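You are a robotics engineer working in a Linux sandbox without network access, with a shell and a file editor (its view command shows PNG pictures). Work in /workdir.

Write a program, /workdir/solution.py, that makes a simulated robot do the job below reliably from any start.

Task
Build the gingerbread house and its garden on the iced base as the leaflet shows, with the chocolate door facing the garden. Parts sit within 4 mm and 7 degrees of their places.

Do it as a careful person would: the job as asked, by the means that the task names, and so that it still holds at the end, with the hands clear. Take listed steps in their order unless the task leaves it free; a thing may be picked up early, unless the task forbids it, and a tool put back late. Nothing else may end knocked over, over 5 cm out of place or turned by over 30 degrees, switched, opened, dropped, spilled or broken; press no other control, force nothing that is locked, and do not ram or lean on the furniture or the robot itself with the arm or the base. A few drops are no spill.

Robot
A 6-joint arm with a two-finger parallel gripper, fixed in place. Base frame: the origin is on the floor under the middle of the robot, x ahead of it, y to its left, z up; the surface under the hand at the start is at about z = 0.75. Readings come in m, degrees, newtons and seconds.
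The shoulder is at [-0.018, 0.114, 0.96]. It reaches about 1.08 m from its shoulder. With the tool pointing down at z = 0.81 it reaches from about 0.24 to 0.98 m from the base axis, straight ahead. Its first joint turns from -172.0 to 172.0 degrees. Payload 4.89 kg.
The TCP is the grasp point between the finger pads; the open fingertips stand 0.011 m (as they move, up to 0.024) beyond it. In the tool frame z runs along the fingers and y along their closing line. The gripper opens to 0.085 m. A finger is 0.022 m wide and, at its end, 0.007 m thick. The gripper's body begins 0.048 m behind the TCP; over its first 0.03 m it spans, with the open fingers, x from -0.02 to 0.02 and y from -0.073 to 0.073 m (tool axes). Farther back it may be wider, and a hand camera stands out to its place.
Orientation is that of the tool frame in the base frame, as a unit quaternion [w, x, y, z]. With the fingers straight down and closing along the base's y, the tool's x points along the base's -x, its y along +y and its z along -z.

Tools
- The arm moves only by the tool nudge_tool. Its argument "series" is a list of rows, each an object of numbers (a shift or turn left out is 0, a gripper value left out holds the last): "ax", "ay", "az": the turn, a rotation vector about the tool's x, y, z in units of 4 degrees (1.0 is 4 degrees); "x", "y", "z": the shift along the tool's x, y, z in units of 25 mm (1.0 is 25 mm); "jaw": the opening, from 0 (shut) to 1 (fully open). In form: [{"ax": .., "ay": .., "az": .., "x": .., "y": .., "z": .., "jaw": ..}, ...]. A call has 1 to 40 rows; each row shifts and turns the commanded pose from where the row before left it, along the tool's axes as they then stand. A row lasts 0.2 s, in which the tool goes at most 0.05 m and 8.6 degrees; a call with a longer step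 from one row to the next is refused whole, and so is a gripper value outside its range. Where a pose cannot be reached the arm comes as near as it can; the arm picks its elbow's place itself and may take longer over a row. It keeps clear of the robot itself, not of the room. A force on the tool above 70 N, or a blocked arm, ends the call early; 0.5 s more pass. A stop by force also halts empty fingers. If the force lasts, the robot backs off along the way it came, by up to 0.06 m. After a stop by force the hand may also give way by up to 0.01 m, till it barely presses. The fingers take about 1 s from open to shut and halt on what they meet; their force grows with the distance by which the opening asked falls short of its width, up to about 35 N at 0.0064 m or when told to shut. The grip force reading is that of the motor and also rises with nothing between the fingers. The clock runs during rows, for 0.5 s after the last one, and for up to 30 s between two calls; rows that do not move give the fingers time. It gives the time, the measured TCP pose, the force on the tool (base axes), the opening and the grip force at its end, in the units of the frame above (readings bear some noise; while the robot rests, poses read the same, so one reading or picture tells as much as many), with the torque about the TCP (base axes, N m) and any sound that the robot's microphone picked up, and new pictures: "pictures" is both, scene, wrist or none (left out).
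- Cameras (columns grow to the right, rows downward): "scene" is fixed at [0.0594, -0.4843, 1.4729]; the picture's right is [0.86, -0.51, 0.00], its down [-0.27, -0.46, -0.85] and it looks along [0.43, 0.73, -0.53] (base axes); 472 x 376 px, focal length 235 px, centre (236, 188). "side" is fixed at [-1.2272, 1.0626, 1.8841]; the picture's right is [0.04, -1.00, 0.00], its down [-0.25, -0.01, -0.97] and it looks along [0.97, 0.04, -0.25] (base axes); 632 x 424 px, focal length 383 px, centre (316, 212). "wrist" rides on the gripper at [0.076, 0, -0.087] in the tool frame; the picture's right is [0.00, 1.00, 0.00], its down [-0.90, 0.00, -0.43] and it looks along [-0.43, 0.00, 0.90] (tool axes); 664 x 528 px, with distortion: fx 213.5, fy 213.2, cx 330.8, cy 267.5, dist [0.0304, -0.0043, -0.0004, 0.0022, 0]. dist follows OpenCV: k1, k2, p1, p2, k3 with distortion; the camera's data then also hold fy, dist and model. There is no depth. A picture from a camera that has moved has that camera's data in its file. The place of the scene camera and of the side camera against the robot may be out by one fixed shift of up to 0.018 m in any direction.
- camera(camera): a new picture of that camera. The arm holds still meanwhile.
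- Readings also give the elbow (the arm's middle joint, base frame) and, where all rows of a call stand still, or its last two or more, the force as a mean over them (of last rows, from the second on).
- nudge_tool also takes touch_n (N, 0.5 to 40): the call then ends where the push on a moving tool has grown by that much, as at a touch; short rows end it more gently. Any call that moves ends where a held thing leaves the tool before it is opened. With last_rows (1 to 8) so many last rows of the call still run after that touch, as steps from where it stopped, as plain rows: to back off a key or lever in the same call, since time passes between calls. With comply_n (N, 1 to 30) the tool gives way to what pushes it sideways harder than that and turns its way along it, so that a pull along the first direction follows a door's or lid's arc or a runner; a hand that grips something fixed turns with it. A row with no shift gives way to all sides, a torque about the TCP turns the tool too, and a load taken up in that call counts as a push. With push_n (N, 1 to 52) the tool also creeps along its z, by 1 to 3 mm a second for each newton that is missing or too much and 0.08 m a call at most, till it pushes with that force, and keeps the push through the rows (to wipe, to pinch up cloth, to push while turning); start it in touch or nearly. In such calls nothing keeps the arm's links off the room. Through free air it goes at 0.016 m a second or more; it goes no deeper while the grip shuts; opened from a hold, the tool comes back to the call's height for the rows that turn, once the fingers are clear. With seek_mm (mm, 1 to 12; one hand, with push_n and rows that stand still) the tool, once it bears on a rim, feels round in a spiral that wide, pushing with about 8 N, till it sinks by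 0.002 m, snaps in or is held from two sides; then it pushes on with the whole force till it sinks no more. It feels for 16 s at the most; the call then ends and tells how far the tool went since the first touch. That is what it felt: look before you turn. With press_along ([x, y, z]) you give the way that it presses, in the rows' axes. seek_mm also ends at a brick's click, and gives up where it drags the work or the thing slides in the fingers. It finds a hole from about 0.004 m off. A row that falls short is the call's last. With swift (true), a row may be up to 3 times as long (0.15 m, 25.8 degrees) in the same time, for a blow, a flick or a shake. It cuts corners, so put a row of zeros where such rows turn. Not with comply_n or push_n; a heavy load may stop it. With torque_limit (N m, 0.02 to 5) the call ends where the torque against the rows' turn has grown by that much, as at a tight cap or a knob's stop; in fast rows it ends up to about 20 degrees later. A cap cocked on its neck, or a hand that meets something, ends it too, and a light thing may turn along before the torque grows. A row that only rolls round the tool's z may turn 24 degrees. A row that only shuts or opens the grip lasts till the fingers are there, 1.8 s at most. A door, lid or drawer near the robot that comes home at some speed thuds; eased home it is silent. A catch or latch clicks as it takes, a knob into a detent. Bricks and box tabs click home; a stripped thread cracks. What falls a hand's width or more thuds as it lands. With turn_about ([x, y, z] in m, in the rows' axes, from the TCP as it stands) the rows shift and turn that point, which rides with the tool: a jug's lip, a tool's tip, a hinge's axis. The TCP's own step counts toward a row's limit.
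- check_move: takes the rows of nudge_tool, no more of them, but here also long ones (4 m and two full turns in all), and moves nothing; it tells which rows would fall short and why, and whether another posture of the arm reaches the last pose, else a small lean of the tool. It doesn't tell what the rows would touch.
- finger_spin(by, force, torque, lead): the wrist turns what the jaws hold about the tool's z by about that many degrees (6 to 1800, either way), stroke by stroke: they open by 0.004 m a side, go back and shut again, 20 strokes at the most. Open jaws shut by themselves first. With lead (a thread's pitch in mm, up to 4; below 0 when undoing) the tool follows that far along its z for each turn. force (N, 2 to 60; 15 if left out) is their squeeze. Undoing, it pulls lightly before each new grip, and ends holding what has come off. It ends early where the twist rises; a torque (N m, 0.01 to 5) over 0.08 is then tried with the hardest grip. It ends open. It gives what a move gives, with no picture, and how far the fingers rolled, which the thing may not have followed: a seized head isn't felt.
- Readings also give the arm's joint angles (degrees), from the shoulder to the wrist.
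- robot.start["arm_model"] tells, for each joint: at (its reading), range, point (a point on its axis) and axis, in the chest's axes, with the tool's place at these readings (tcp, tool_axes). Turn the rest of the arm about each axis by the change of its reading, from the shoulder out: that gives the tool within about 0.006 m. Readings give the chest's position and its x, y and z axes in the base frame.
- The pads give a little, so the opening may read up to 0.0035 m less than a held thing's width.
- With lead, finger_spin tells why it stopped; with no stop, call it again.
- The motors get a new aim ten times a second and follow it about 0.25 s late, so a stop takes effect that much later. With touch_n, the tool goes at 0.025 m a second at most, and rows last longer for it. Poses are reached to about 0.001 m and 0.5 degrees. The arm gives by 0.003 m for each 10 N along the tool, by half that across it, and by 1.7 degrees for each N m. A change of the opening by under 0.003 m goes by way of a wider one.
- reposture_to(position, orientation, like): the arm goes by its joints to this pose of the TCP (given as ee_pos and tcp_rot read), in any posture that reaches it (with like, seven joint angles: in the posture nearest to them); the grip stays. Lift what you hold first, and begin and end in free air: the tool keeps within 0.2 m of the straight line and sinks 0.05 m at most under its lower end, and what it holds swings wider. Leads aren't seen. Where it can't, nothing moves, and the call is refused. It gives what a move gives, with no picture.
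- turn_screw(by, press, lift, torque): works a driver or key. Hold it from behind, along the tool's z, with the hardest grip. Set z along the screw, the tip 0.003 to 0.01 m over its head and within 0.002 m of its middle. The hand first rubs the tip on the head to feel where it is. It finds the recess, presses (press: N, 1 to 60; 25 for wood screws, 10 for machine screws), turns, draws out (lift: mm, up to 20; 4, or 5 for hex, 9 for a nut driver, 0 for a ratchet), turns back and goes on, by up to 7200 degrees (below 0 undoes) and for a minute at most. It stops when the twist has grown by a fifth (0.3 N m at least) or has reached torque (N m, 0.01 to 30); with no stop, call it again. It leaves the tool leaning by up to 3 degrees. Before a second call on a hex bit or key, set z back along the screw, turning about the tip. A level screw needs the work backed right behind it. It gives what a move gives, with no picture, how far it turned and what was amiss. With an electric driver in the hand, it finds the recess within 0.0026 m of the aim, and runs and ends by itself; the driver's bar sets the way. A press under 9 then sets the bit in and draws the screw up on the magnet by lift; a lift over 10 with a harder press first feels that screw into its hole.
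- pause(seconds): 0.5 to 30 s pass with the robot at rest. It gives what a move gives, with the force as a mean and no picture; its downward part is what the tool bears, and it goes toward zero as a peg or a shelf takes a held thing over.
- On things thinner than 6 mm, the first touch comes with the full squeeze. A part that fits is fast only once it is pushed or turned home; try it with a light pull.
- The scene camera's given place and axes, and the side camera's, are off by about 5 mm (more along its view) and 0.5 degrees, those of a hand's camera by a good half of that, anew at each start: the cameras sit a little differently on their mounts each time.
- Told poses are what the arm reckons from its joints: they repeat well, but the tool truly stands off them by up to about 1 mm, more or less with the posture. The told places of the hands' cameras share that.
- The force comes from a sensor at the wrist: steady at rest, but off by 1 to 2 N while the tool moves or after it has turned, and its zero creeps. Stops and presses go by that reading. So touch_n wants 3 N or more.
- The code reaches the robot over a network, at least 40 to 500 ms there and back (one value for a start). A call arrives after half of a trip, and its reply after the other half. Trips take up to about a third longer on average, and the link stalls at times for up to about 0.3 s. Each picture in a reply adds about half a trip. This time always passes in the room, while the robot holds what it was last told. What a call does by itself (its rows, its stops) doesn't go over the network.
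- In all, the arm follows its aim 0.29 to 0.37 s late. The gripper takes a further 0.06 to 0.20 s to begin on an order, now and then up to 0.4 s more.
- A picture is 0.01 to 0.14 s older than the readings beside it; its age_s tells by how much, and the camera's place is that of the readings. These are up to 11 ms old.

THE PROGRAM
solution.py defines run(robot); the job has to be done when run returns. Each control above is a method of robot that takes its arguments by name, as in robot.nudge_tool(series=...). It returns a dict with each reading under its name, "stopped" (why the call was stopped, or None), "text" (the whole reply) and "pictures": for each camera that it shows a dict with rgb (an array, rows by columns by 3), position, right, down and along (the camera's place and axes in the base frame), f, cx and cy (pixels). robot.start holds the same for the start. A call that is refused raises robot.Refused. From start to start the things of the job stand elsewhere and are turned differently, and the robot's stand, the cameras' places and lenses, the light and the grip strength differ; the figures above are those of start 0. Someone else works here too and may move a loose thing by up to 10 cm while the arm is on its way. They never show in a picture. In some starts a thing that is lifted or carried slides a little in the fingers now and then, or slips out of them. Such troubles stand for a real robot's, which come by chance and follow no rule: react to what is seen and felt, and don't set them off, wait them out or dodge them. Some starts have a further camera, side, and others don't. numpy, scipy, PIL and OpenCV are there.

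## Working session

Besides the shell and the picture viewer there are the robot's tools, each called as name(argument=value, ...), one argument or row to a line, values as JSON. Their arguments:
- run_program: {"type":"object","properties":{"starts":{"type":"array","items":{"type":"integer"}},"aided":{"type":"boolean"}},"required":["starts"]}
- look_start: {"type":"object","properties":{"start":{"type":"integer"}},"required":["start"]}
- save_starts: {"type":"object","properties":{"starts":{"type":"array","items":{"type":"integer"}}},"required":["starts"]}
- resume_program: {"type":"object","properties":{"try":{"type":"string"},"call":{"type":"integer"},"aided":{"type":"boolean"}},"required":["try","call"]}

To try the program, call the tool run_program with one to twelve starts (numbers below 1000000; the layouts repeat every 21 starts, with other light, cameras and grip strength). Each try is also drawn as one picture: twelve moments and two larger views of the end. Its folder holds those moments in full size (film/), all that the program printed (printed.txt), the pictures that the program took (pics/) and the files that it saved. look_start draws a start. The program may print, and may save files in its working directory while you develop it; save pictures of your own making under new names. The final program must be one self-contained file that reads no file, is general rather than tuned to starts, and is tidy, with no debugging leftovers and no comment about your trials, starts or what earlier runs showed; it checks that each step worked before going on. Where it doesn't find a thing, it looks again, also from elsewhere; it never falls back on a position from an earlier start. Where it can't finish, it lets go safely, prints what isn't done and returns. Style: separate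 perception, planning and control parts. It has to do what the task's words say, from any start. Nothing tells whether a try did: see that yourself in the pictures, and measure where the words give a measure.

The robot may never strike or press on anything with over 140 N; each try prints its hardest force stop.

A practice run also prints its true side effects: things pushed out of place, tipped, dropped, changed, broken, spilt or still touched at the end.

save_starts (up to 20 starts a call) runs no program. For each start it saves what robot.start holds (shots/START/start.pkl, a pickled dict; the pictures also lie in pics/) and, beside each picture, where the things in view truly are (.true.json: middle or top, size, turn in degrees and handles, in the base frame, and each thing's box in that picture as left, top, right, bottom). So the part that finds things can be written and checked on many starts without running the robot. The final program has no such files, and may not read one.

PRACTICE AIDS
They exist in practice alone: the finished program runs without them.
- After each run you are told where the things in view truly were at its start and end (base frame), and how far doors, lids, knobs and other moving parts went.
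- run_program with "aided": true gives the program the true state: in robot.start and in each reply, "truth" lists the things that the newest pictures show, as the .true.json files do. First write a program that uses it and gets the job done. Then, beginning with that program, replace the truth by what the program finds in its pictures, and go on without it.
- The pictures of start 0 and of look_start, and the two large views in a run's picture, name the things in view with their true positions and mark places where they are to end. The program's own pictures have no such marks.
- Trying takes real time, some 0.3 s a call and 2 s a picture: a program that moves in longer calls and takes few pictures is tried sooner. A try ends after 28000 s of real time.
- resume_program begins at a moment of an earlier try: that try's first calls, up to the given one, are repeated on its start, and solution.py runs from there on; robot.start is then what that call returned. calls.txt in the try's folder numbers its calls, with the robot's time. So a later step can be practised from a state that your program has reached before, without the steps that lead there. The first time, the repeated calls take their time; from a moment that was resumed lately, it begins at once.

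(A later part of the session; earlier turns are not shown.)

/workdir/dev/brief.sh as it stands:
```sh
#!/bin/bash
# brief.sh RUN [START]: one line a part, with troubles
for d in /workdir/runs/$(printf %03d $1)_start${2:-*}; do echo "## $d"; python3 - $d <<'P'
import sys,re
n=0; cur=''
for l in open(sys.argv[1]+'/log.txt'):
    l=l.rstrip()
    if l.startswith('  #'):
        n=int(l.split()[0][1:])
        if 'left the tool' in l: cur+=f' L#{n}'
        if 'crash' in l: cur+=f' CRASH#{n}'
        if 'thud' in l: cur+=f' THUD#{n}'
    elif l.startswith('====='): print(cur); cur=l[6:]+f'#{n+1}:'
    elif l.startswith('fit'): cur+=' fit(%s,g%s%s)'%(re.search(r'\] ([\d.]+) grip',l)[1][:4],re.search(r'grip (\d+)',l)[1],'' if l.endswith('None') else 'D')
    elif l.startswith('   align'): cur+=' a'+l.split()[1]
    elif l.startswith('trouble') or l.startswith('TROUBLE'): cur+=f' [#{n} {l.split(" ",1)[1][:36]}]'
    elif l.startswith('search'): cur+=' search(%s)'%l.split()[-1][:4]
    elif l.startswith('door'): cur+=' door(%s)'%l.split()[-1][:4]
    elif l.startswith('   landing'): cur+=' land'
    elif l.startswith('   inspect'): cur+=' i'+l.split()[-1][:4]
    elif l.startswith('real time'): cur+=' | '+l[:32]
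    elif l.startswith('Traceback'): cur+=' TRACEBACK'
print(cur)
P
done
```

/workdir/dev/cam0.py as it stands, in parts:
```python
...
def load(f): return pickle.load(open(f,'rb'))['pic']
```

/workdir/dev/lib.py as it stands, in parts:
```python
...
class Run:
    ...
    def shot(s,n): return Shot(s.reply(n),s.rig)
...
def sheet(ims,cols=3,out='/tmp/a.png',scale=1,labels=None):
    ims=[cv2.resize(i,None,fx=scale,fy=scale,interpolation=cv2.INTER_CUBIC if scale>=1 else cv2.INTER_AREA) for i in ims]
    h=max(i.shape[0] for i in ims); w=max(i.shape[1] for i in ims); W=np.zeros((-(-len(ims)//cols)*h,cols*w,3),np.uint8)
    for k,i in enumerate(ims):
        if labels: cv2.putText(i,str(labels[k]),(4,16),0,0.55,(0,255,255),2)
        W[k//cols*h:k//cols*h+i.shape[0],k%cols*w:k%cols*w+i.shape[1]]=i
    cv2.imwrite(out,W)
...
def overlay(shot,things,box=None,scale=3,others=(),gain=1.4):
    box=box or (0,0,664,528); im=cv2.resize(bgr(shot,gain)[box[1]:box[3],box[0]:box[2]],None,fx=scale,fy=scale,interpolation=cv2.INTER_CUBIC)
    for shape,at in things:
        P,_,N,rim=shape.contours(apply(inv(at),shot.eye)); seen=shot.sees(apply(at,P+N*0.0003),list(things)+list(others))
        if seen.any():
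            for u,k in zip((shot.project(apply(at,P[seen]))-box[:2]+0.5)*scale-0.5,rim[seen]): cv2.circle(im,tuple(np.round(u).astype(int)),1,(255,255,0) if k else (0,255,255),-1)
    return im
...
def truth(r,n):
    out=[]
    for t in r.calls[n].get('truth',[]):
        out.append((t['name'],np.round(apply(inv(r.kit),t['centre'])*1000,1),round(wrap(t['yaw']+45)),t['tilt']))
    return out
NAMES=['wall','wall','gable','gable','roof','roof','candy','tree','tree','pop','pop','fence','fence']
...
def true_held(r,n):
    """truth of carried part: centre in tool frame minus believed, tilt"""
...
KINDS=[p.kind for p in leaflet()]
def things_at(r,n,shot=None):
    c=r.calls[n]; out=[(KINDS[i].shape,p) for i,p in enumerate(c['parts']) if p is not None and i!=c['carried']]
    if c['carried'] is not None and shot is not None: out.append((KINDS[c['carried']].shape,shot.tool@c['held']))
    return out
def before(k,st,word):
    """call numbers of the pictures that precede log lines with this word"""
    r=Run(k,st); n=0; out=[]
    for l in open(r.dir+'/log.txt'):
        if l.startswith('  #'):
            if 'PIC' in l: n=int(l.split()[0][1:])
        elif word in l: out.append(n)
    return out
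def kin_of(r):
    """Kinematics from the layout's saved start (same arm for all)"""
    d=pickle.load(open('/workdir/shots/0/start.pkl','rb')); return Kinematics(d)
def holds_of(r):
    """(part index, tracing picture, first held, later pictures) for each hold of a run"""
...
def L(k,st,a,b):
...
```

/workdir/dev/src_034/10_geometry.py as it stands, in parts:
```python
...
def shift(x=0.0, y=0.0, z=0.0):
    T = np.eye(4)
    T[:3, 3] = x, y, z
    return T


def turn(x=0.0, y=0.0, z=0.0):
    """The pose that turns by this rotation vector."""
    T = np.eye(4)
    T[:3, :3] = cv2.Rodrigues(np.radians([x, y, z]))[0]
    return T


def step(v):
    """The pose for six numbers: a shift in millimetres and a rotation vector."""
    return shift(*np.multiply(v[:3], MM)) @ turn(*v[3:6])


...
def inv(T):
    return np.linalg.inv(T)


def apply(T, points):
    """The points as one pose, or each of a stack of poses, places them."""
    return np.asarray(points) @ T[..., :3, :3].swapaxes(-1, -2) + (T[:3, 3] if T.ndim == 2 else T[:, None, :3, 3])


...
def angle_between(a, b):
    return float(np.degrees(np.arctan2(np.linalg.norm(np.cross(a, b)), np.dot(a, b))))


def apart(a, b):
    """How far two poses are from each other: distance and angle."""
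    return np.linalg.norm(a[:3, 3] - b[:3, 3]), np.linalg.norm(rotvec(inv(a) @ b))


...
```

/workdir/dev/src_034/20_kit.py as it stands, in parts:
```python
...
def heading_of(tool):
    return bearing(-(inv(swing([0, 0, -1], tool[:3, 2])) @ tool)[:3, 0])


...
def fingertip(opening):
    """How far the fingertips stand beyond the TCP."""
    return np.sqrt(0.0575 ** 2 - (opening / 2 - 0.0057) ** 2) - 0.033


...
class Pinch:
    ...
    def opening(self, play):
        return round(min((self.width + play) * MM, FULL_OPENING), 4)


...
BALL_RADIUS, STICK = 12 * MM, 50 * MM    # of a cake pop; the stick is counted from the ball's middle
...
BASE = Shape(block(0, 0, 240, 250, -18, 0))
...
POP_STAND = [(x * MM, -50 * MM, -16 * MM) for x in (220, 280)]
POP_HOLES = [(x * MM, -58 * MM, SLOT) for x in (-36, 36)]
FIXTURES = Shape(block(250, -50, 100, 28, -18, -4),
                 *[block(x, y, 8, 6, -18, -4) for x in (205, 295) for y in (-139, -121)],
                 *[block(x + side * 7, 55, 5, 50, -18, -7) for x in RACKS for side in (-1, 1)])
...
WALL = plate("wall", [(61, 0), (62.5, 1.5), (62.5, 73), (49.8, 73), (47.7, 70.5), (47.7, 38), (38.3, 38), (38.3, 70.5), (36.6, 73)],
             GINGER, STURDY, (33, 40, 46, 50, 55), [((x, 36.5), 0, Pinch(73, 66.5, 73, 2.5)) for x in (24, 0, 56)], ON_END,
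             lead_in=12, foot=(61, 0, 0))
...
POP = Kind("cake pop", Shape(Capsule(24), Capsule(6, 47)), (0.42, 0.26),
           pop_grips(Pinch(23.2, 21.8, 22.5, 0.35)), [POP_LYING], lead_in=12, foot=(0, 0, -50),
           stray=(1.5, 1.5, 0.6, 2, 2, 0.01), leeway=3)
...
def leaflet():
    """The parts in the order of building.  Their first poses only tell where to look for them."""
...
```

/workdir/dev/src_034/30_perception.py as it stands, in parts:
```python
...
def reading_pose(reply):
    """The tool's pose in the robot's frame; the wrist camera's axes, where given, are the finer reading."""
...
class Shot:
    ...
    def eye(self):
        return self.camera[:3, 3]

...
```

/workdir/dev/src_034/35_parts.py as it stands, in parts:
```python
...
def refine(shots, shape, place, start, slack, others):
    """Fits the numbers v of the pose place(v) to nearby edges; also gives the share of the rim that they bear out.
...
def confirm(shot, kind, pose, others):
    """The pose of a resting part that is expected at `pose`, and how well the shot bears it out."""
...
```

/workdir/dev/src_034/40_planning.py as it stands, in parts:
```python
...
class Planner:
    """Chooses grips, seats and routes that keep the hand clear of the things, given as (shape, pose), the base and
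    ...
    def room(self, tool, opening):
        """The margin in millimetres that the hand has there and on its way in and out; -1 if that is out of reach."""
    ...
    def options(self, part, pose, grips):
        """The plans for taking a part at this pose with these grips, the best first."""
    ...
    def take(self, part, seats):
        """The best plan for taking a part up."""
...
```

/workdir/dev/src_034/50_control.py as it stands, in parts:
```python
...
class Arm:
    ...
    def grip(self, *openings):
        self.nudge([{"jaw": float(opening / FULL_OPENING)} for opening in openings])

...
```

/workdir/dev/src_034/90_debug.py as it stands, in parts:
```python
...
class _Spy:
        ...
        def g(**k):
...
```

```bash
cd /workdir/dev; cat > /tmp/t.py <<'E'
from lib import *
import lib,glob; lib.note=lambda *a:0
kin=kin_of(None); kits=pickle.load(open('kits.pkl','rb'))
for d in sorted(glob.glob('/workdir/runs/025_start*')):
    st=int(d.split('start')[1]); kits[st%21]=Run(d).kit
pickle.dump(kits,open('kits.pkl','wb'))
G=[g for g in POP.grips[24:] if g.final]
for lay in sorted(kits,key=lambda k:np.linalg.norm(kits[k][:2,3]))[:7]+[17]:
    parts=leaflet()
    for p in parts[:9]: p.pose=p.seats[0]
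    things=[(BASE,np.eye(4)),(FIXTURES,np.eye(4))]+[(p.kind.shape,p.pose) for p in parts if p.kind is not POP]
    P=Planner(kin,kits[lay],things); out=[]
    for sock in [*POP_STAND,*POP_HOLES]:
        pose=shift(*sock)@turn(z=-90)@shift(z=STICK)
        pl=P.options(parts[9],pose,G)
        if not pl: out.append('none'); continue
        t=pose@pl[0].grip.tool
        out.append('%d c%.1f h%.0f l%.0f %s'%(len(pl),pl[0].cost,heading_of(t),angle_between(t[:3,2],[0,0,-1]),[max(P.room(s@pl[0].grip.tool,0.0302) for s in q.seats) for q in parts[9:11]]))
    print(lay,kits[lay][:2,3],' | '.join(out))
    print('    ',[[max(P.room(s@g.tool,0.0302) for s in q.seats) for g in G] for q in parts[9:11]])
for lay in (0,20,17):
    parts=leaflet(); out=[]
    for i,p in enumerate(parts):
        if p.kind is not POP:
            things=[(BASE,np.eye(4)),(FIXTURES,np.eye(4))]+[(q.kind.shape,q.pose) for q in parts if q is not p and (q.kind is not POP or i>10)]
            P=Planner(kin,kits[lay],things); pl=P.take(p,p.seats)
            out.append((NAMES[i],[P.room(s@pl.grip.tool,pl.grip.pinch.opening(7)) for s in p.seats]))
        p.pose=p.seats[0]
    print(out)
E
python3 - < /tmp/t.py | cut -c1-260
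```

```text
20 [ 0.43  0.29] 14 c0.0 h79 l40 [7, 2] | 13 c0.0 h79 l40 [7, 2] | none | 6 c7.5 h81 l33 [7, 4]
     [[4, 7, 7, 7, 7, 7, 12, 12, 4, 2, 0, 0, 1, 2, 2, 1], [0, 0, 0, 0, 2, 4, 2, 4, 4, 2, 7, 7, 7, 7, 7, 12]]
18 [ 0.46  0.26] 16 c0.0 h79 l40 [7, 4] | 13 c0.0 h79 l40 [7, 4] | 2 c1.0 h81 l33 [7, 7] | 15 c5.5 h85 l29 [7, 4]
     [[7, 7, 7, 7, 7, 7, 12, 12, 4, 2, 0, 4, 4, 2, 2, 0], [4, 2, 4, 4, 4, 7, 4, 7, 4, 2, 7, 7, 7, 7, 7, 12]]
11 [ 0.50  0.22] 16 c0.0 h79 l40 [7, 4] | 13 c0.0 h79 l40 [7, 4] | 4 c0.9 h73 l45 [12, 7] | 22 c1.6 h95 l29 [4, 7]
     [[7, 7, 7, 7, 7, 7, 12, 12, 4, 4, 4, 4, 4, 4, 4, 4], [4, 4, 7, 4, 4, 7, 7, 7, 4, 2, 7, 7, 7, 7, 7, 12]]
7 [ 0.50  0.22] 16 c0.0 h79 l40 [7, 4] | 13 c0.0 h79 l40 [7, 4] | 4 c0.9 h73 l45 [12, 7] | 22 c1.6 h95 l29 [4, 7]
     [[7, 7, 7, 7, 7, 7, 12, 12, 4, 4, 4, 4, 4, 4, 4, 4], [4, 4, 7, 4, 4, 7, 7, 7, 4, 2, 7, 7, 7, 7, 7, 12]]
9 [ 0.50  0.29] 16 c0.0 h79 l40 [7, 4] | 13 c0.0 h79 l40 [7, 4] | 14 c0.0 h79 l40 [7, 4] | 28 c1.2 h99 l33 [7, 7]
     [[7, 7, 7, 7, 7, 7, 12, 12, 4, 7, 7, 4, 4, 7, 4, 4], [7, 7, 7, 4, 4, 7, 7, 7, 7, 7, 7, 7, 7, 7, 12, 12]]
13 [ 0.53  0.26] 16 c0.0 h79 l40 [7, 7] | 13 c0.0 h79 l40 [7, 7] | 18 c0.0 h79 l40 [7, 7] | 30 c0.2 h101 l40 [4, 7]
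     [[7, 7, 7, 7, 7, 7, 12, 12, 7, 7, 7, 4, 4, 7, 4, 4], [7, 7, 7, 4, 7, 7, 7, 7, 7, 7, 7, 7, 7, 7, 12, 12]]
2 [ 0.53  0.26] 16 c0.0 h79 l40 [7, 7] | 13 c0.0 h79 l40 [7, 7] | 18 c0.0 h79 l40 [7, 7] | 30 c0.2 h101 l40 [4, 7]
     [[7, 7, 7, 7, 7, 7, 12, 12, 7, 7, 7, 4, 4, 7, 4, 4], [7, 7, 7, 4, 7, 7, 7, 7, 7, 7, 7, 7, 7, 7, 12, 12]]
17 [ 0.68  0.26] 16 c0.0 h79 l40 [7, 7] | 13 c0.0 h79 l40 [7, 7] | 35 c0.0 h79 l40 [7, 7] | 35 c0.2 h101 l40 [7, 7]
     [[7, 7, 7, 7, 7, 7, 12, 12, 7, 7, 7, 7, 7, 7, 7, 7], [7, 7, 7, 7, 7, 7, 7, 7, 7, 7, 7, 7, 7, 7, 12, 12]]
[('wall', [12, 12]), ('wall', [12, 12]), ('gable', [12]), ('gable', [12, 12]), ('roof', [12, 12]), ('roof', [12, 12]), ('candy', [2, 2]), ('tree', [2, 2]), ('tree', [2, 2]), ('fence', [4, 4]), ('fence', [4, 4])]
[('wall', [12, 12]), ('wall', [12, 12]), ('gable', [12]), ('gable', [12, 12]), ('roof', [12, 12]), ('roof', [12, -1]), ('candy', [2, 2]), ('tree', [2, 2]), ('tree', [2, 2]), ('fence', [4, 4]), ('fence', [4, 4])]
[('wall', [12, 12]), ('wall', [12, 12]), ('gable', [12]), ('gable', [12, 12]), ('roof', [12, 12]), ('roof', [12, 12]), ('candy', [2, 2]), ('tree', [2, 2]), ('tree', [2, 2]), ('fence', [4, 4]), ('fence', [4, 4])]
```

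```bash
cd /workdir/dev; cat > /tmp/t.py <<'E'
from lib import *
import lib,glob; lib.note=lambda *a:0
kin=kin_of(None)
for d in sorted(glob.glob('/workdir/runs/03[024]_start*')):
    r=Run(d); seats=[p.seats for p in leaflet()]; out=[]; n=0; ns=[]
    for l in open(d+'/log.txt'):
        if l.startswith('  #'): n=int(l.split()[0][1:])
        if l.startswith('   seated'): ns.append(n)
    last={}
    for n in ns:
        c=r.calls[n]; i=c['carried']
        if i>=6: last[(i,n if i in (9,10) else 0)]=n
    prev=None
    for (i,_),n in last.items():
        c=r.calls[n]; tool=inv(r.kit)@reading_pose(c); here=tool@c['held']
        seat=min(seats[i],key=lambda s:apart(s,here)[1])
        if prev is None or prev[0]!=i:
            P=Planner(kin,r.kit,[(BASE,np.eye(4)),(FIXTURES,np.eye(4))]+things_at(r,n)); prev=(i,)
            out.append(NAMES[i][0])
        out[-1]+=' %d'%P.room(seat@inv(c['held']),KINDS[i].grips[0].pinch.opening(7))
    print(d[-12:],' | '.join(out))
E
python3 - < /tmp/t.py | cut -c1-200
```

```text
030_start112 c 2 | t 2 | t 4 | p 7 7 7 7 7
030_start113 c 2 | t 4 | t 2 | p 7 4 4 7 7 | p 7 7 | f 4 | f 4
030_start114 c 2 | t 2 | t 4 | p 7 7 | p 7
030_start115 c 2 | t 4 | t 2 | p 7 7 | p 7 7 | f 4 | f 4
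030_start116 c 2 | t 2 | t 2 | p 4
030_start117 c 2 | t 2 | t 2 | p 7 7 | p 7 7 | f 4 | f 4 | p 7 7 7 7
032_start112 c 2 | t 2 | t 2 | p 7 7 | p 7 7 | f 4 | f 4
032_start114 c 2 | t 2 | t 2 | p 12 12 | p 7 7 | f 4 | f 4
032_start116 c 2 | t 4 | t 2 | p 7 7 | p 4 4 | f 4 | f 4
032_start118 c 2 | t 2 | t 1 | p 7 7 7 7 7 | p 4 4 | f 4 | f 2
032_start119 c 2 | t 2 | t 2 | p 7 4 7 7 7 4 7 2 7 4 2 7 4 4 | p 7 7 | f 2 | f 4
032_start120 c 2 | t 2 | t 2 | p 7 7 | p 7 7 | f 4 | f 4
034_start205 c 2 | t 2 | t 2 | p 7 7 | p 7 7 | f 4 | f 4
034_start206 c 2 | t 2 | t 2 | p 0 0 0 0 0 0 0
034_start207 c 2 | t 2 | t 4 | p 7 7 | p -1 -1 | f 4 | f 4
034_start208 c 2 | t 2 | t 2 | p 12 12 | p 7 7 | f 4 | f 4
034_start209 c 2 | t 2 | t 2 | p 12 12 | p 7 7 | f 4 | f 4
034_start210 c 2 | t 2 | t 2 | p 7 7 | p 2 2 | f 4 | f 4
```

```bash
cd /workdir/dev; cat > /tmp/t.py <<'E'
from lib import *
L(34,210,30,37,W=120); print(); L(34,210,54,57,W=120); print(); L(32,118,72,76,W=120);print(); L(32,118,99,102,W=120); print(); L(32,118,157,159,W=120)
E
python3 - < /tmp/t.py | cut -c1-170
```

```text
Traceback (most recent call last):
  File "<stdin>", line 2, in <module>
TypeError: L() got an unexpected keyword argument 'W'
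```

```bash
cd /workdir/dev; cat > /tmp/t.py <<'E'
from lib import *
L(34,210,30,37); print(); L(34,210,54,57); print(); L(32,118,72,76);print(); L(32,118,99,102); print(); L(32,118,157,159)
E
python3 - < /tmp/t.py | cut -c1-140
```

```text
 #30 n8 [-25.1 43.9 63.5] h90 l0 F[0.1, 0.6, -0.4] w0.0072 g7.8 T5 
 #31 n7 [ 10.0 41.6 63.6] h90 l0 F[-0.3, -0.1, -0.8] w0.0072 g7.7 T5 
 #32 n8 [ 42.7 38.8 63.6] h90 l0 F[0.1, -0.2, -0.3] w0.0072 g8.6 T5 
 #33 n4 [ 42.8 38.6 61.6] h90 l0 F[0.1, 0.1, -0.4] w0.0072 g8.3 
 #34 n4 [ 42.9 38.6 61.3] h90 l0 F[0.4, 0.1, -0.3] w0.0072 g7.9 
 #35 n7 [ 42.5 39.6 54.5] h90 l0 F[0.9, 0.7, 1.8] w0.0072 g7.4 T5 
 seated [ 0.55 0.26 7.90 -0.04 0.03 0.06] [ 0.55 0.32 7.88 0.55 0.20 7.93] True
 #36 n7 [ 42.7 40.2 50.7] h90 l0 F[0.8, 0.6, 0.9] w0.0072 g7.9 T5 STOP 7: the force on the tool changed by as much as wa 
 follow 0.28 [-0.01 0.00 1.52 -0.00 0.00 0.00] 0.5
 follow 0.5 [-0.55 0.00 -1.06 -0.00 4.64 0.00] 0.93
 seated [-1.64 -0.00 5.22 -0.10 4.32 -0.00] [-1.81 -0.01 0.63 -1.47 0.00 9.82] True
 #37 n4 [ 42.9 37.4 63.8] h90 l4 F[0.4, 0.5, -1.2] w0.0072 g8.0 
trouble: it has slipped in the fingers
 landing [ 58.00 38.00 0.00 0.00 0.00 90.00]

 #54 n4 [ 42.7 39.0 60.8] h90 l0 F[0.3, -0.2, -0.3] w0.0072 g8.4 
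 #55 n7 [ 42.4 39.4 54.2] h90 l0 F[1.1, 0.7, 1.8] w0.0072 g7.7 T5 
 seated [ 0.04 0.35 8.27 0.07 0.04 -0.01] [ 0.04 0.34 8.23 0.04 0.36 8.31] True
 #56 n7 [ 42.9 40.5 49.7] h90 l0 F[0.5, 0.1, 0.8] w0.0072 g8.3 T5 STOP 7: the force on the tool changed by as much as wa 
 follow 0.24 [ 0.01 -0.00 1.51 0.00 -0.00 -0.00] 0.29
 follow 0.24 [-0.18 0.00 -1.30 -0.00 4.81 0.00] 1.03
 seated [-2.36 -0.13 5.21 0.09 4.69 -0.03] [-2.56 -0.15 0.22 -2.15 -0.10 10.20] True
 #57 n4 [ 42.7 38.1 63.1] h90 l5 F[-0.1, 0.6, -1.1] w0.0072 g7.9 
trouble: it has slipped in the fingers
 landing [ 58.00 46.00 0.00 0.00 0.00 89.98]

 #72 n4 [ 42.5 40.2 60.8] h90 l0 F[0.0, 0.0, -0.6] w0.0068 g22.0 
 #73 n4 [ 43.4 40.5 60.3] h90 l0 F[-0.1, -0.2, -0.6] w0.0068 g22.4 
 #74 n7 [ 43.5 40.9 55.3] h90 l0 F[0.1, 0.8, 3.6] w0.0068 g22.3 T5 TRUE [2.3, 0.5, -0.2] t2 y-90
 seated [ 0.25 -0.54 9.22 0.09 0.22 -0.15] [ 0.25 -0.70 8.98 0.25 -0.38 9.45] True
 #75 n7 [ 43.4 41.4 51.0] h90 l0 F[1.0, 0.5, 0.9] w0.0068 g21.8 T5 STOP 6: the force on the tool changed by as much as w TRUE [2.1, -0.3, -1
 follow 0.24 [-0.00 -0.00 0.47 -0.00 -0.00 -0.00] 0.27
 follow 0.24 [ 1.01 -0.00 -2.33 0.00 5.53 0.00] 0.68
 seated [-4.56 -0.51 7.48 0.06 5.68 -0.09] [-4.86 -0.60 1.44 -4.26 -0.41 13.51] True
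 #76 n4 [ 43.2 40.4 62.3] h90 l5 F[0.1, 0.7, -0.8] w0.0068 g21.9 TRUE [0.5, 0.1, 1.0] t1 y-90
trouble: it has slipped in the fingers
 landing [ 58.00 46.00 0.00 0.00 0.00 89.91]

 #99 n4 [ 42.4 40.9 61.1] h90 l0 F[-0.1, -0.1, 0.1] w0.0071 g7.3 
 #100 n7 [ 42.3 41.2 54.9] h90 l0 F[2.4, 1.1, 2.0] w0.0071 g7.1 T5 TRUE [1.9, -0.0, -0.6] t2 y-90
 seated [ 0.86 0.63 8.65 0.11 -0.09 0.21] [ 0.86 0.85 8.74 0.86 0.41 8.56] True
 #101 n7 [ 42.0 42.1 50.3] h90 l0 F[0.5, 0.3, 0.5] w0.0071 g7.5 T5 STOP 7: the force on the tool changed by as much as w TRUE [1.4, -0.3, -2
 follow 0.48 [ 0.01 -0.00 0.07 -0.00 0.00 -0.00] 0.5
 follow 0.48 [ 0.40 0.00 -2.64 0.00 5.15 -0.00] 0.7
 seated [-2.49 0.85 6.86 0.06 4.77 0.19] [-2.71 1.06 1.79 -2.28 0.65 11.94] True
 #102 n4 [ 43.2 40.7 62.6] h90 l5 F[0.0, 0.4, -0.9] w0.0071 g7.5 TRUE [-0.2, 0.3, 0.8] t1 y-90
trouble: it has slipped in the fingers
 landing [ 58.00 46.00 0.00 0.00 0.00 90.19]

 #157 n4 [ 42.2 38.7 60.6] h90 l0 F[0.0, -0.3, 0.0] w0.0068 g7.2 
 #158 n7 [ 42.5 39.3 53.8] h90 l0 F[0.6, 1.1, 1.4] w0.0071 g7.1 T5 TRUE [1.4, 0.2, -0.9] t3 y-90
 follow 0.52 [-0.01 -0.00 1.37 -0.00 -0.00 0.00] 0.68
 follow 0.52 [ 1.43 0.00 -1.84 0.00 3.76 0.00] 0.74
 seated [-4.57 0.12 9.45 0.14 3.77 0.04] [-4.71 0.16 5.43 -4.44 0.07 13.46] True
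 #159 n3 [ 41.6 39.1 63.2] h90 l4 F[-0.1, 0.5, -0.5] w0.0071 g7.6 TRUE [-0.1, 0.1, 1.3] t1 y-90
trouble: it has slipped in the fingers
 landing [ 26.00 46.00 0.00 0.00 0.00 89.97]
```

```bash
cd /workdir/dev; cat > /tmp/t.py <<'E'
from lib import *
import lib,glob; lib.note=lambda *a:0
for d in sorted(glob.glob('/workdir/runs/032_start*')):
    r=Run(d); n=0; ev=[]; reg=None
    bt=[t for c in r.calls.values() for t in c.get('truth') or [] if 'iced' in t['name']][0]
    if d.endswith('112'): print(bt)
    base_true=apply(inv(r.kit),bt['centre'])*1000
    print(d[-3:],'true base in kit',base_true)
    for l in open(d+'/log.txt'):
        if l.startswith('  #'):
            n=int(l.split()[0][1:])
            if 'PIC' in l: npic=n
        if l.startswith('   register'): reg=(npic,l[12:].strip())
        if l.startswith('   align'): al=(n,l[9:].strip())
        if l.startswith('   seated') and r.calls[n]['carried']<2:
            c=r.calls[reg[0]]; th=true_held(r,reg[0])
            if th is None: continue
            tool=inv(r.kit)@reading_pose(c)
            v=np.array(l.split('[')[1].split(']')[0].split(),float)
            if v[2]<7.3 or abs(v[4])>2: print('  ',c['carried'],n,'held err(kit)',tool[:3,:3]@th[0],'reg',reg[1][:44],'->',v[[0,1,2,4]])
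E
python3 - < /tmp/t.py | cut -c1-200
```

```text
{'name': 'iced base', 'centre': [0.499, 0.223, 0.767], 'size': [0.24, 0.25, 0.018], 'yaw': -45.0, 'tilt': 0, 'foot_top_z': [0.758, 0.776]}
112 true base in kit [ 0.13  0.87 -8.66]
   0 40 held err(kit) [-0.28 -0.66  0.04] reg [-0.24 -0.06  0.25 -0.09 -0.09 -0.01] 0.946 -> [ 0.36  0.10  0.45 -0.10]
   1 68 held err(kit) [-0.39  0.15 -0.25] reg [ 0.09 -0.11  0.20 -0.10 -0.01 -0.01] 0.985 -> [-0.09 -0.14  0.88 -0.19]
114 true base in kit [ 0.79 -0.02 -8.85]
   0 41 held err(kit) [-0.13 -0.09 -0.25] reg [-0.29 -0.15  0.12 -0.11 -0.04  0.04] 0.962 -> [ 0.55 -0.68  7.23  0.28]
   0 42 held err(kit) [-0.13 -0.09 -0.25] reg [-0.29 -0.15  0.12 -0.11 -0.04  0.04] 0.962 -> [ 0.46 -0.59  0.73  0.17]
   1 65 held err(kit) [-0.10 -0.79 -0.15] reg [ 0.04 -0.07  0.18 -0.12 -0.01  0.01] 0.98 -> [ 0.18  0.26  7.11 -0.21]
   1 66 held err(kit) [-0.10 -0.79 -0.15] reg [ 0.04 -0.07  0.18 -0.12 -0.01  0.01] 0.98 -> [ 0.15  0.08  0.41 -0.12]
116 true base in kit [ 0.29  1.31 -8.49]
   0 32 held err(kit) [ 0.49 -0.16  0.41] reg [-0.36  0.14 -0.05 -0.09 -0.03  0.01] 0.963 -> [ 0.25 -0.19  0.49 -0.11]
   1 52 held err(kit) [-0.04  0.47  0.31] reg [ 0.31  0.09 -0.08 -0.10  0.01 -0.00] 0.987 -> [ 0.14  0.30  7.23 -0.17]
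   1 53 held err(kit) [-0.04  0.47  0.31] reg [ 0.31  0.09 -0.08 -0.10  0.01 -0.00] 0.987 -> [ 0.26  0.36  0.63 -0.09]
118 true base in kit [ 0.61  0.28 -8.50]
   0 41 held err(kit) [ 0.04 -2.31 -0.00] reg [-0.22  0.01 -0.05 -0.07 -0.01  0.01] 0.964 -> [-5.16 -0.11  7.47  4.93]
   0 75 held err(kit) [-0.31 -2.39  0.60] reg [-0.07  0.28  0.04 -0.09 -0.01  0.00] 0.973 -> [-4.56 -0.51  7.48  5.68]
   0 101 held err(kit) [-0.00 -2.83 -0.10] reg [-0.12  0.22  0.20 -0.08 -0.01 -0.00] 0.973 -> [-2.49  0.85  6.86  4.77]
   0 139 held err(kit) [-0.44 -1.81  0.10] reg [-0.35 -0.25  0.23 -0.10 -0.02 -0.03] 0.97 -> [-1.68 -0.25  6.01  4.15]
   0 158 held err(kit) [ 0.04 -2.10  0.10] reg [-0.49 -0.66  0.03 -0.07 -0.03 -0.09] 0.97 -> [-4.57  0.12  9.45  3.77]
   0 189 held err(kit) [ 0.14 -2.91  0.30] reg [-0.24 -0.56  0.04 -0.10  0.00 -0.11] 0.967 -> [-2.04  0.59  6.32  4.43]
   0 210 held err(kit) [ 0.08 -2.43  0.90] reg [-0.61 -1.24  0.03 -0.08 -0.03 -0.17] 0.958 -> [-6.05  0.04  6.51  4.21]
   0 228 held err(kit) [-0.12 -2.19  0.40] reg [-0.56 -1.01  0.12 -0.08 -0.02 -0.18] 0.972 -> [ 0.82 -0.34  1.52 -0.24]
   1 247 held err(kit) [ 0.54 -0.73  0.60] reg [-0.19 -1.30 -0.10 -0.08  0.04 -0.21] 0.988 -> [ 0.36  0.02  0.83 -0.04]
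119 true base in kit [ 0.01  0.36 -8.50]
   0 31 held err(kit) [ 0.39  0.01  0.70] reg [-0.30  0.03  0.07 -0.07 -0.13 -0.00] 0.951 -> [-0.06  0.54  0.19 -0.06]
   1 69 held err(kit) [ 0.05 -0.67  0.00] reg [-0.05  0.13  0.24 -0.10 -0.05 -0.01] 0.971 -> [-0.98  0.58  4.04  3.92]
   1 99 held err(kit) [ 0.27 -0.45  1.70] reg [-0.09 -0.22  0.01 -0.11 -0.04  0.05] 0.975 -> [ 0.53  0.56  7.00 -0.14]
   1 100 held err(kit) [ 0.27 -0.45  1.70] reg [-0.09 -0.22  0.01 -0.11 -0.04  0.05] 0.975 -> [ 0.75  0.61  0.00 -0.13]
120 true base in kit [ 0.78 -0.59 -9.16]
   0 38 held err(kit) [ 0.54 -1.69  0.54] reg [-0.45  0.05 -0.12 -0.08 -0.03  0.02] 0.96 -> [ 0.03 -0.13  1.06 -0.12]
   1 58 held err(kit) [ 0.88 -1.10 -0.36] reg [-0.01  0.22 -0.25 -0.10  0.01 -0.03] 0.978 -> [ 0.19  0.06  0.81 -0.06]
```

```bash
cd /workdir/dev; cat > /tmp/t.py <<'E'
from lib import *
import lib,glob; lib.note=lambda *a:0
r=Run(32,118); ns=[n for n in before(32,118,'fit wall')]
ims=[]
for n in ns:
    c=r.calls[n]; sh=r.shot(n); i=0 if n<230 else 1
    oth=[(BASE,np.eye(4)),(FIXTURES,np.eye(4))]+[(KINDS[j].shape,x) for j,x in enumerate(c['parts']) if x is not None and j!=i]
    old=r.calls[n+1]['parts'][i]; new,s=confirm(sh,WALL,c['parts'][i],oth)
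    tr=min([p for name,p,_,_ in truth(r,n) if 'wall' in name],key=lambda p:np.linalg.norm(p[:2]-old[:2,3]*1000))
    v,_=refine([sh],WALL.shape,lambda v:new@step(v),np.zeros(7),np.array([1.]*6),oth)
    print(n,'true-old',tr[:2]-old[:2,3]*1000,'true-new',tr[:2]-new[:2,3]*1000,round(s,2),'swell %.2f'%v[6],'tool h',round(heading_of(sh.tool)))
    for h in holds_of(r):
        if h[1]>n and h[1]<n+12:
            print('      held err',[np.round((inv(r.kit)@reading_pose(r.calls[m]))[:3,:3]@true_held(r,m)[0],1)[1] for m in h[3] if true_held(r,m)])
E
python3 - < /tmp/t.py | sed 's/np.float64//g' | cut -c1-200
```

```text
14 true-old [ 0.03 -1.08] true-new [ 0.05 -0.21] 0.96 swell -0.23 tool h 90
      held err [(-0.2)]
27 true-old [-0.39 -2.11] true-new [-0.11  0.34] 0.89 swell -0.56 tool h 90
      held err [(-2.3), (-1.8), (-2.0), (-2.2), (-2.7), (-2.4), (-2.3), (-2.4), (-2.0), (0.1)]
50 true-old [ 0.00 -2.52] true-new [ 0.23 -0.34] 0.97 swell -0.57 tool h 90
      held err [(-2.2), (-2.5), (-1.9), (-2.0), (-2.1), (-2.4), (-2.3), (-2.1), (-0.4)]
85 true-old [ 0.65 -2.10] true-new [ 0.50 -0.73] 0.93 swell -0.57 tool h 90
      held err [(-2.0), (-2.8), (-1.9), (-1.5), (0.3)]
110 true-old [ 0.22 -2.68] true-new [ 0.45 -0.16] 0.95 swell -0.62 tool h 90
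      held err [(-1.9)]
123 true-old [ 0.05 -2.37] true-new [ 0.31 -1.08] 0.91 swell -0.58 tool h 90
      held err [(-2.0), (-2.4), (-1.1), (-1.8), (-1.7), (-2.2), (-0.8)]
149 true-old [-0.37 -1.87] true-new [-0.15 -0.62] 0.92 swell -0.58 tool h 90
      held err [(-1.8), (-2.1), (-1.4), (0.2)]
167 true-old [-0.23 -2.15] true-new [ 0.09  0.04] 0.95 swell -0.58 tool h 90
      held err [(-2.4), (-2.0), (-2.3), (-2.9), (-2.2), (-2.2), (0.2)]
199 true-old [-0.03 -2.77] true-new [ 0.30 -1.00] 0.94 swell -0.56 tool h 90
      held err [(-2.8), (-2.4), (-2.7), (-2.2), (0.5)]
219 true-old [-0.34 -1.81] true-new [-0.10 -0.93] 0.94 swell -0.55 tool h 90
      held err [(-2.5), (-2.2), (-1.2), (-1.1)]
232 true-old [ 0.50 -0.02] true-new [ 0.51  0.34] 0.96 swell -0.21 tool h 90
      held err [(-0.5), (-0.7), (-0.3), (-0.4), (-0.0), (-0.7), (-0.5), (-0.0)]
```

```bash
cd /workdir/dev; grep -E 'register|^fit|align|seated|inspect|trouble|calib' ../runs/034_start210/log.txt | head -36 | cut -c1-170; cat > /tmp/t.py <<'E'
from lib import *
import lib,glob; lib.note=lambda *a:0
r=Run(34,210); ims=[]
for n in before(34,210,'fit wall')[:4]:
    c=r.calls[n]; sh=r.shot(n); i=0 if n<80 else 1; new=r.calls[n+1]['parts'][i]
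    oth=[(BASE,np.eye(4)),(FIXTURES,np.eye(4))]
    v,_=refine([sh],WALL.shape,lambda v:new@step(v),np.zeros(7),np.array([1.]*6),oth); print(n,v)
    ims.append(overlay(sh,[(WALL.shape,new)],(290,140,380,350),4))
sheet(ims,4)
E
python3 - < /tmp/t.py
```

```text
calibrate [569.40 223.04 775.86   0.00   0.00 -44.96] [-0.30 -2.88 -5.02 -0.02 -0.06 -0.02] [ 1.12  1.07  1.06] 0.997
fit wall [-180.11   55.47  -18.00    0.00   -0.00   89.94] [ 0.47  0.11  0.00 -0.00 -0.00 -0.06] 0.975 grip 0 0.015 2.611 None
   register [-0.11 -0.08  0.00 -0.05 -0.04 -0.01] 0.959
   align 1 [ 0.07 -0.27  0.21] 0.325
   seated [ 0.55  0.26  7.90 -0.04  0.03  0.06] [ 0.55  0.32  7.88  0.55  0.20  7.93] True
   seated [-1.64 -0.00  5.22 -0.10  4.32 -0.00] [-1.81 -0.01  0.63 -1.47  0.00  9.82] True
trouble: it has slipped in the fingers
   register [-0.23 -0.47 -0.26  0.01  0.01 -0.03] 0.963
fit wall [58.25 38.44  0.00 -0.00 -0.00 90.04] [ 0.44 -0.25  0.00 -0.00 -0.00  0.04] 0.949 grip 0 0.02 0.111 None
   register [-0.31 -0.51  0.14 -0.03 -0.02 -0.03] 0.951
   align 1 [-0.06 -0.33  0.37] 0.346
   seated [ 0.04  0.35  8.27  0.07  0.04 -0.01] [ 0.04  0.34  8.23  0.04  0.36  8.31] True
   seated [-2.36 -0.13  5.21  0.09  4.69 -0.03] [-2.56 -0.15  0.22 -2.15 -0.10 10.20] True
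trouble: it has slipped in the fingers
   register [-0.12 -0.61 -0.62 -0.00  0.00 -0.09] 0.979
fit wall [58.26 45.66  0.00  0.00 -0.00 90.00] [-0.34 -0.26  0.00  0.00 -0.00  0.02] 0.962 grip 0 0.02 0.111 None
   register [-0.16 -0.42  0.05 -0.05 -0.04 -0.09] 0.954
   align 0 [-0.14  0.05 -0.04] 0.172
   seated [ 0.09  0.16  7.16  0.06 -0.06  0.02] [ 0.09  0.18  7.22  0.09  0.14  7.10] True
   seated [-0.13  0.38  0.36  0.06 -0.05  0.01] [-0.13  0.39  0.41 -0.13  0.37  0.31] True
   inspect wall [ 0.07 -0.14  0.46 -0.33 -0.06  0.08] 0.885
fit wall [-225.09   55.42  -18.00    0.00   -0.00   89.99] [ 0.42  0.09  0.00  0.00 -0.00 -0.01] 0.963 grip 8 0.015 15.411 None
   register [ 0.12 -0.46  0.01 -0.04 -0.00 -0.10] 0.983
   align 6 [-0.26 -0.13 -0.58] 0.309
   seated [ 0.12  0.20  7.42  0.01 -0.04  0.02] [ 0.12  0.22  7.46  0.12  0.18  7.38] True
   seated [ 0.06  0.11  0.72 -0.00 -0.04  0.02] [ 0.06  0.13  0.76  0.06  0.09  0.68] True
   inspect wall [ 0.02  0.01  0.19  0.08  0.21  0.03] 0.932
fit gable [-275.08   55.43  -18.00    0.00   -0.00  -89.99] [-0.43 -0.08  0.00  0.00  0.00  0.01] 0.978 grip 1 0.015 2.611 None
   register [-0.03 -0.73  0.04  0.08 -0.11 -0.08] 0.979
   align 1 [-0.01  0.02  0.06] 0.104
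   seated [ 0.52  0.41 56.61 -0.02 -3.42  0.19] [  0.44   0.55  59.18   0.60   0.26  54.05] True
   seated [ 0.49  0.46 -1.29 -0.02 -3.38  0.18] [ 0.41  0.59  1.25  0.56  0.32 -3.82] True
   inspect gable [-0.11 -0.06  0.16  0.22  0.44 -0.03] 0.886
fit gable [-325.21   55.75  -18.00    0.00   -0.00   89.96] [ 0.75  0.21  0.00  0.00 -0.00 -0.04] 1.0 grip 0 0.02 0.111 None
   register [ 0.32 -0.59 -0.44 -0.01  0.09 -0.08] 0.995
   align 1 [-0.27  0.00  0.46] 0.293
14 [-0.02 -0.11 -0.01 -0.13 -0.42  0.00 -0.21]
45 [-0.07 -0.04  0.06 -0.05 -0.39 -0.01 -0.29]
65 [ 0.04 -0.10  0.28 -0.11 -0.11 -0.02 -0.36]
79 [ 0.28 -0.23  0.15 -0.03  0.16 -0.15 -0.06]
```

View /tmp/a.png

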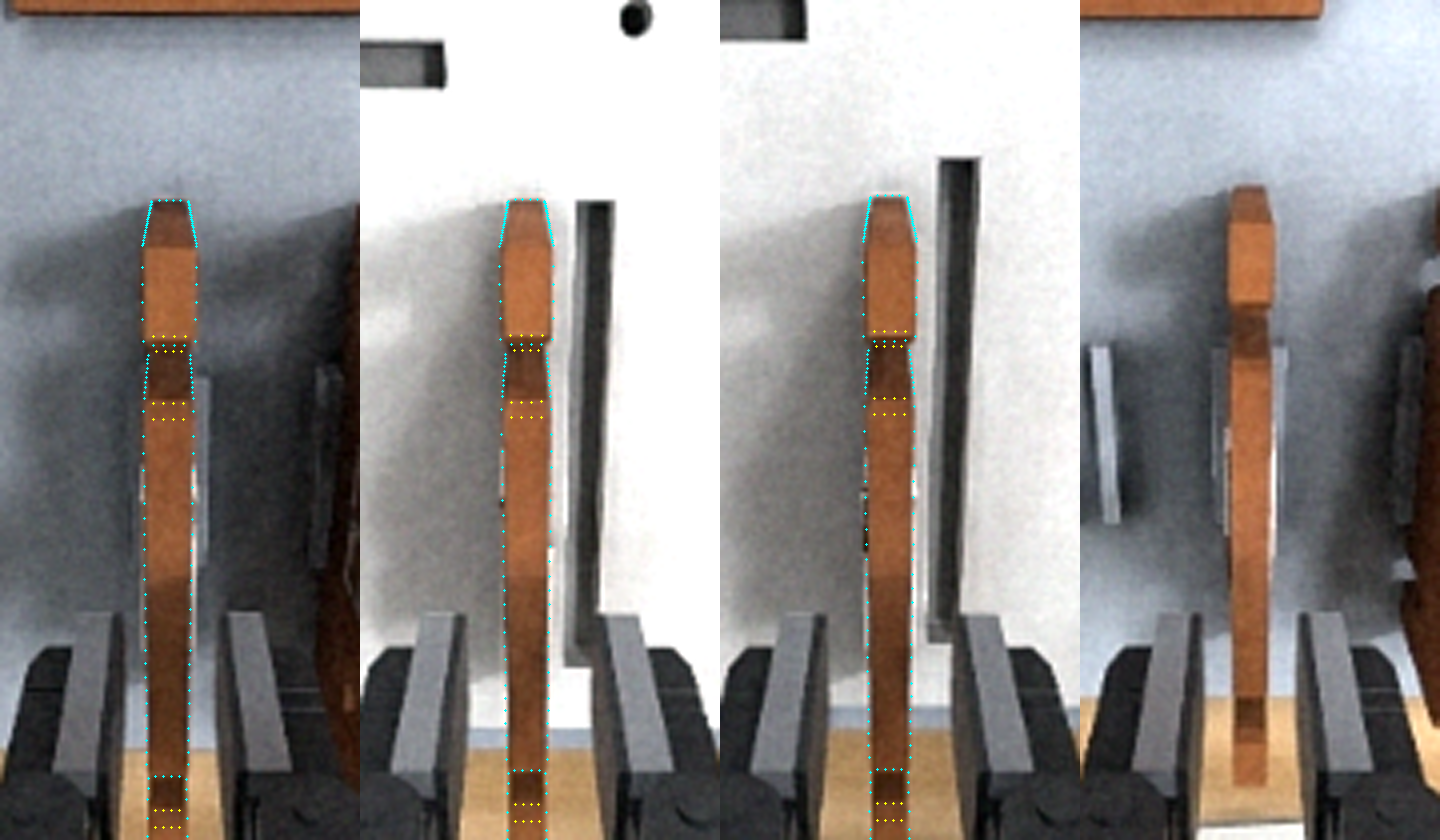

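```bash
cd /workdir/dev; cat > /tmp/t.py <<'E'
from lib import *
import lib,glob,re,collections; lib.note=lambda *a:0
T=collections.defaultdict(list)
for f in glob.glob('/workdir/shots/*/*.true.json')+glob.glob('/workdir/shots/*/pics/*.true.json'):
    j=json.load(open(f)); j=j if isinstance(j,list) else j.get('things',j)
    b=[t for t in j if 'iced' in t['name']]
    if not b: continue
    for t in j:
        if any(w in t['name'] for w in('wall','gable','tree','fence')):
            p=apply(turn(z=45),np.subtract(t['centre'],b[0]['centre']))*1000
            T[(t['name'][-8:],round(p[0]/5)*5)].append((*p[:2],round(b[0]['centre'][0],2),round(b[0]['centre'][1],2)))
for k,v in sorted(T.items(),key=lambda e:e[0][1]): v=np.unique(v,axis=0); print(k,len(v),v.mean(0)[:2])
F=collections.defaultdict(list)
for d in sorted(glob.glob('/workdir/runs/03[34]_start*')):
    for l in open(d+'/log.txt'):
        m=re.match(r'fit (\w+) \[([^\]]*)\].* grip (\d+)',l)
        if m:
            v=np.array(m[2].split(),float)
            if abs(v[1]-55)<3 and abs(v[2]+18)<0.1: F[(m[1],round(v[0]/5)*5)].append(v[:2])
for k,v in sorted(F.items(),key=lambda e:e[0][1]): print(k,len(v),np.mean(v,0),np.std(v,0))
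E
python3 - < /tmp/t.py
```

```text
('in gable', -325) 8 [-325.09   54.98]
('or gable', -275) 9 [-276.56   55.00]
('ead wall', -225) 8 [-225.04   54.98]
('ead wall', -180) 8 [-180.05   54.89]
('uit tree', 180) 8 [ 179.87   54.89]
('uit tree', 225) 8 [ 224.86   55.15]
('it fence', 275) 8 [ 274.89   55.15]
('it fence', 320) 8 [ 319.88   54.89]
('gable', -325) 10 [-325.09   55.12] [ 0.19  0.37]
('gable', -275) 13 [-274.99   55.18] [ 0.32  0.41]
('wall', -225) 12 [-225.03   55.10] [ 0.23  0.37]
('wall', -180) 12 [-180.03   55.21] [ 0.19  0.38]
('tree', 180) 6 [ 180.02   55.02] [ 0.22  0.27]
('tree', 225) 6 [ 225.03   54.66] [ 0.17  0.90]
('fence', 275) 5 [ 275.08   55.46] [ 0.17  0.46]
('fence', 320) 5 [ 320.08   55.57] [ 0.10  0.51]
```

```bash
cd /workdir/dev; cat > /tmp/t.py <<'E'
from lib import *
import lib,glob; lib.note=lambda *a:0
for k,st in ((27,108),(27,110),(33,100),(33,102),(23,102)):
    r=Run(k,st); cnt=0
    for h in holds_of(r):
        if h[0] in (2,3) and h[3] and 0.012<r.calls[h[3][0]]['width']<0.0145 and cnt<4:
            cnt+=1; c=r.calls[h[3][0]]; H=inv(h[2]); fl=fingertip(0.0133)
            print(k,st,h[1],'g',c['gripper_force'],'lean %.0f'%angle_between(H[:3,2],[0,np.sign(H[1,2]),0]),'tcp',H[:3,3]*1000,[ (np.round(true_held(r,n)[0]).tolist(),true_held(r,n)[1]) for n in h[3][:4] if true_held(r,n)])
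E
python3 - < /tmp/t.py | cut -c1-260; dev=1; /workdir/dev/brief.sh 27 | grep -E '^##|^gable' | cut -c1-330
```

```text
27 108 91 g 17.1 lean 48 tcp [-48.91  22.13  87.26] [([3.0, 2.0, 2.0], 84), ([2.0, 3.0, 2.0], 66), ([10.0, 3.0, -6.0], 46), ([9.0, 1.0, -13.0], 25)]
27 110 84 g 12.3 lean 48 tcp [-48.23 -22.69  86.39] [([5.0, -0.0, 4.0], 86), ([6.0, 1.0, 5.0], 84)]
27 110 100 g 10.9 lean 48 tcp [ 48.45  22.35  86.67] [([5.0, 1.0, 4.0], 86), ([13.0, 5.0, 6.0], 66), ([32.0, 4.0, -9.0], 34), ([22.0, -5.0, -8.0], 54)]
33 100 76 g 11.3 lean 38 tcp [-37.86 -24.86  73.12] [([1.0, -1.0, 3.0], 86), ([5.0, -1.0, 20.0], 76)]
33 100 93 g 11.3 lean 48 tcp [-47.89  22.36  85.95] [([3.0, 0.0, 3.0], 85), ([-2.0, 2.0, 4.0], 56)]
33 100 120 g 10.5 lean 48 tcp [ 48.60 -22.67  86.87] [([-7.0, -1.0, 4.0], 66)]
33 100 132 g 11.3 lean 48 tcp [ 48.66 -21.99  86.94] [([-7.0, -1.0, 4.0], 66)]
33 102 91 g 12.7 lean 48 tcp [-48.07  21.77  86.19] [([7.0, 1.0, 6.0], 74)]
33 102 103 g 13.5 lean 48 tcp [-48.42  21.79  86.63] [([7.0, 1.0, 6.0], 74)]
33 102 115 g 11.1 lean 48 tcp [-48.57  22.05  86.82] [([7.0, 0.0, 6.0], 73)]
33 102 127 g 13.6 lean 48 tcp [-47.98  21.53  86.08] [([7.0, 0.0, 5.0], 73)]
## /workdir/runs/027_start106
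gable#280: door(1.04) fit(0.94,g1) a0 i0.83
gable#304: fit(0.94,g0) a1 i0.93 | real time 1140.393 cpu 92.086 3.
## /workdir/runs/027_start108
gable#60: door(0.95) fit(0.92,g1) [#68 it is not seen in the fingers as it ] [#78 again: it could not be carried there] search(0.89) fit(0.64,g132D) a2 door(0.0) door(-0.0) door(-0.0) door(-0.0) door(0.0) door(0.00) door(-0.0) door(0.00) | real time 468.858 cpu 61.545 3.1
## /workdir/runs/027_start110
gable#47: door(1.02) fit(0.93,g1) [#69 it is not seen in the fingers as it ] [#71 again: it is not seen in the fingers] search(0.91) fit(0.89,g111D) [#85 it is not seen in the fingers as it ] [#87 again: it is not seen in the fingers] search(0.88) fit(0.89,g155D) [#103 it is not seen in the fingers as it ] [#105 again: it is not
```

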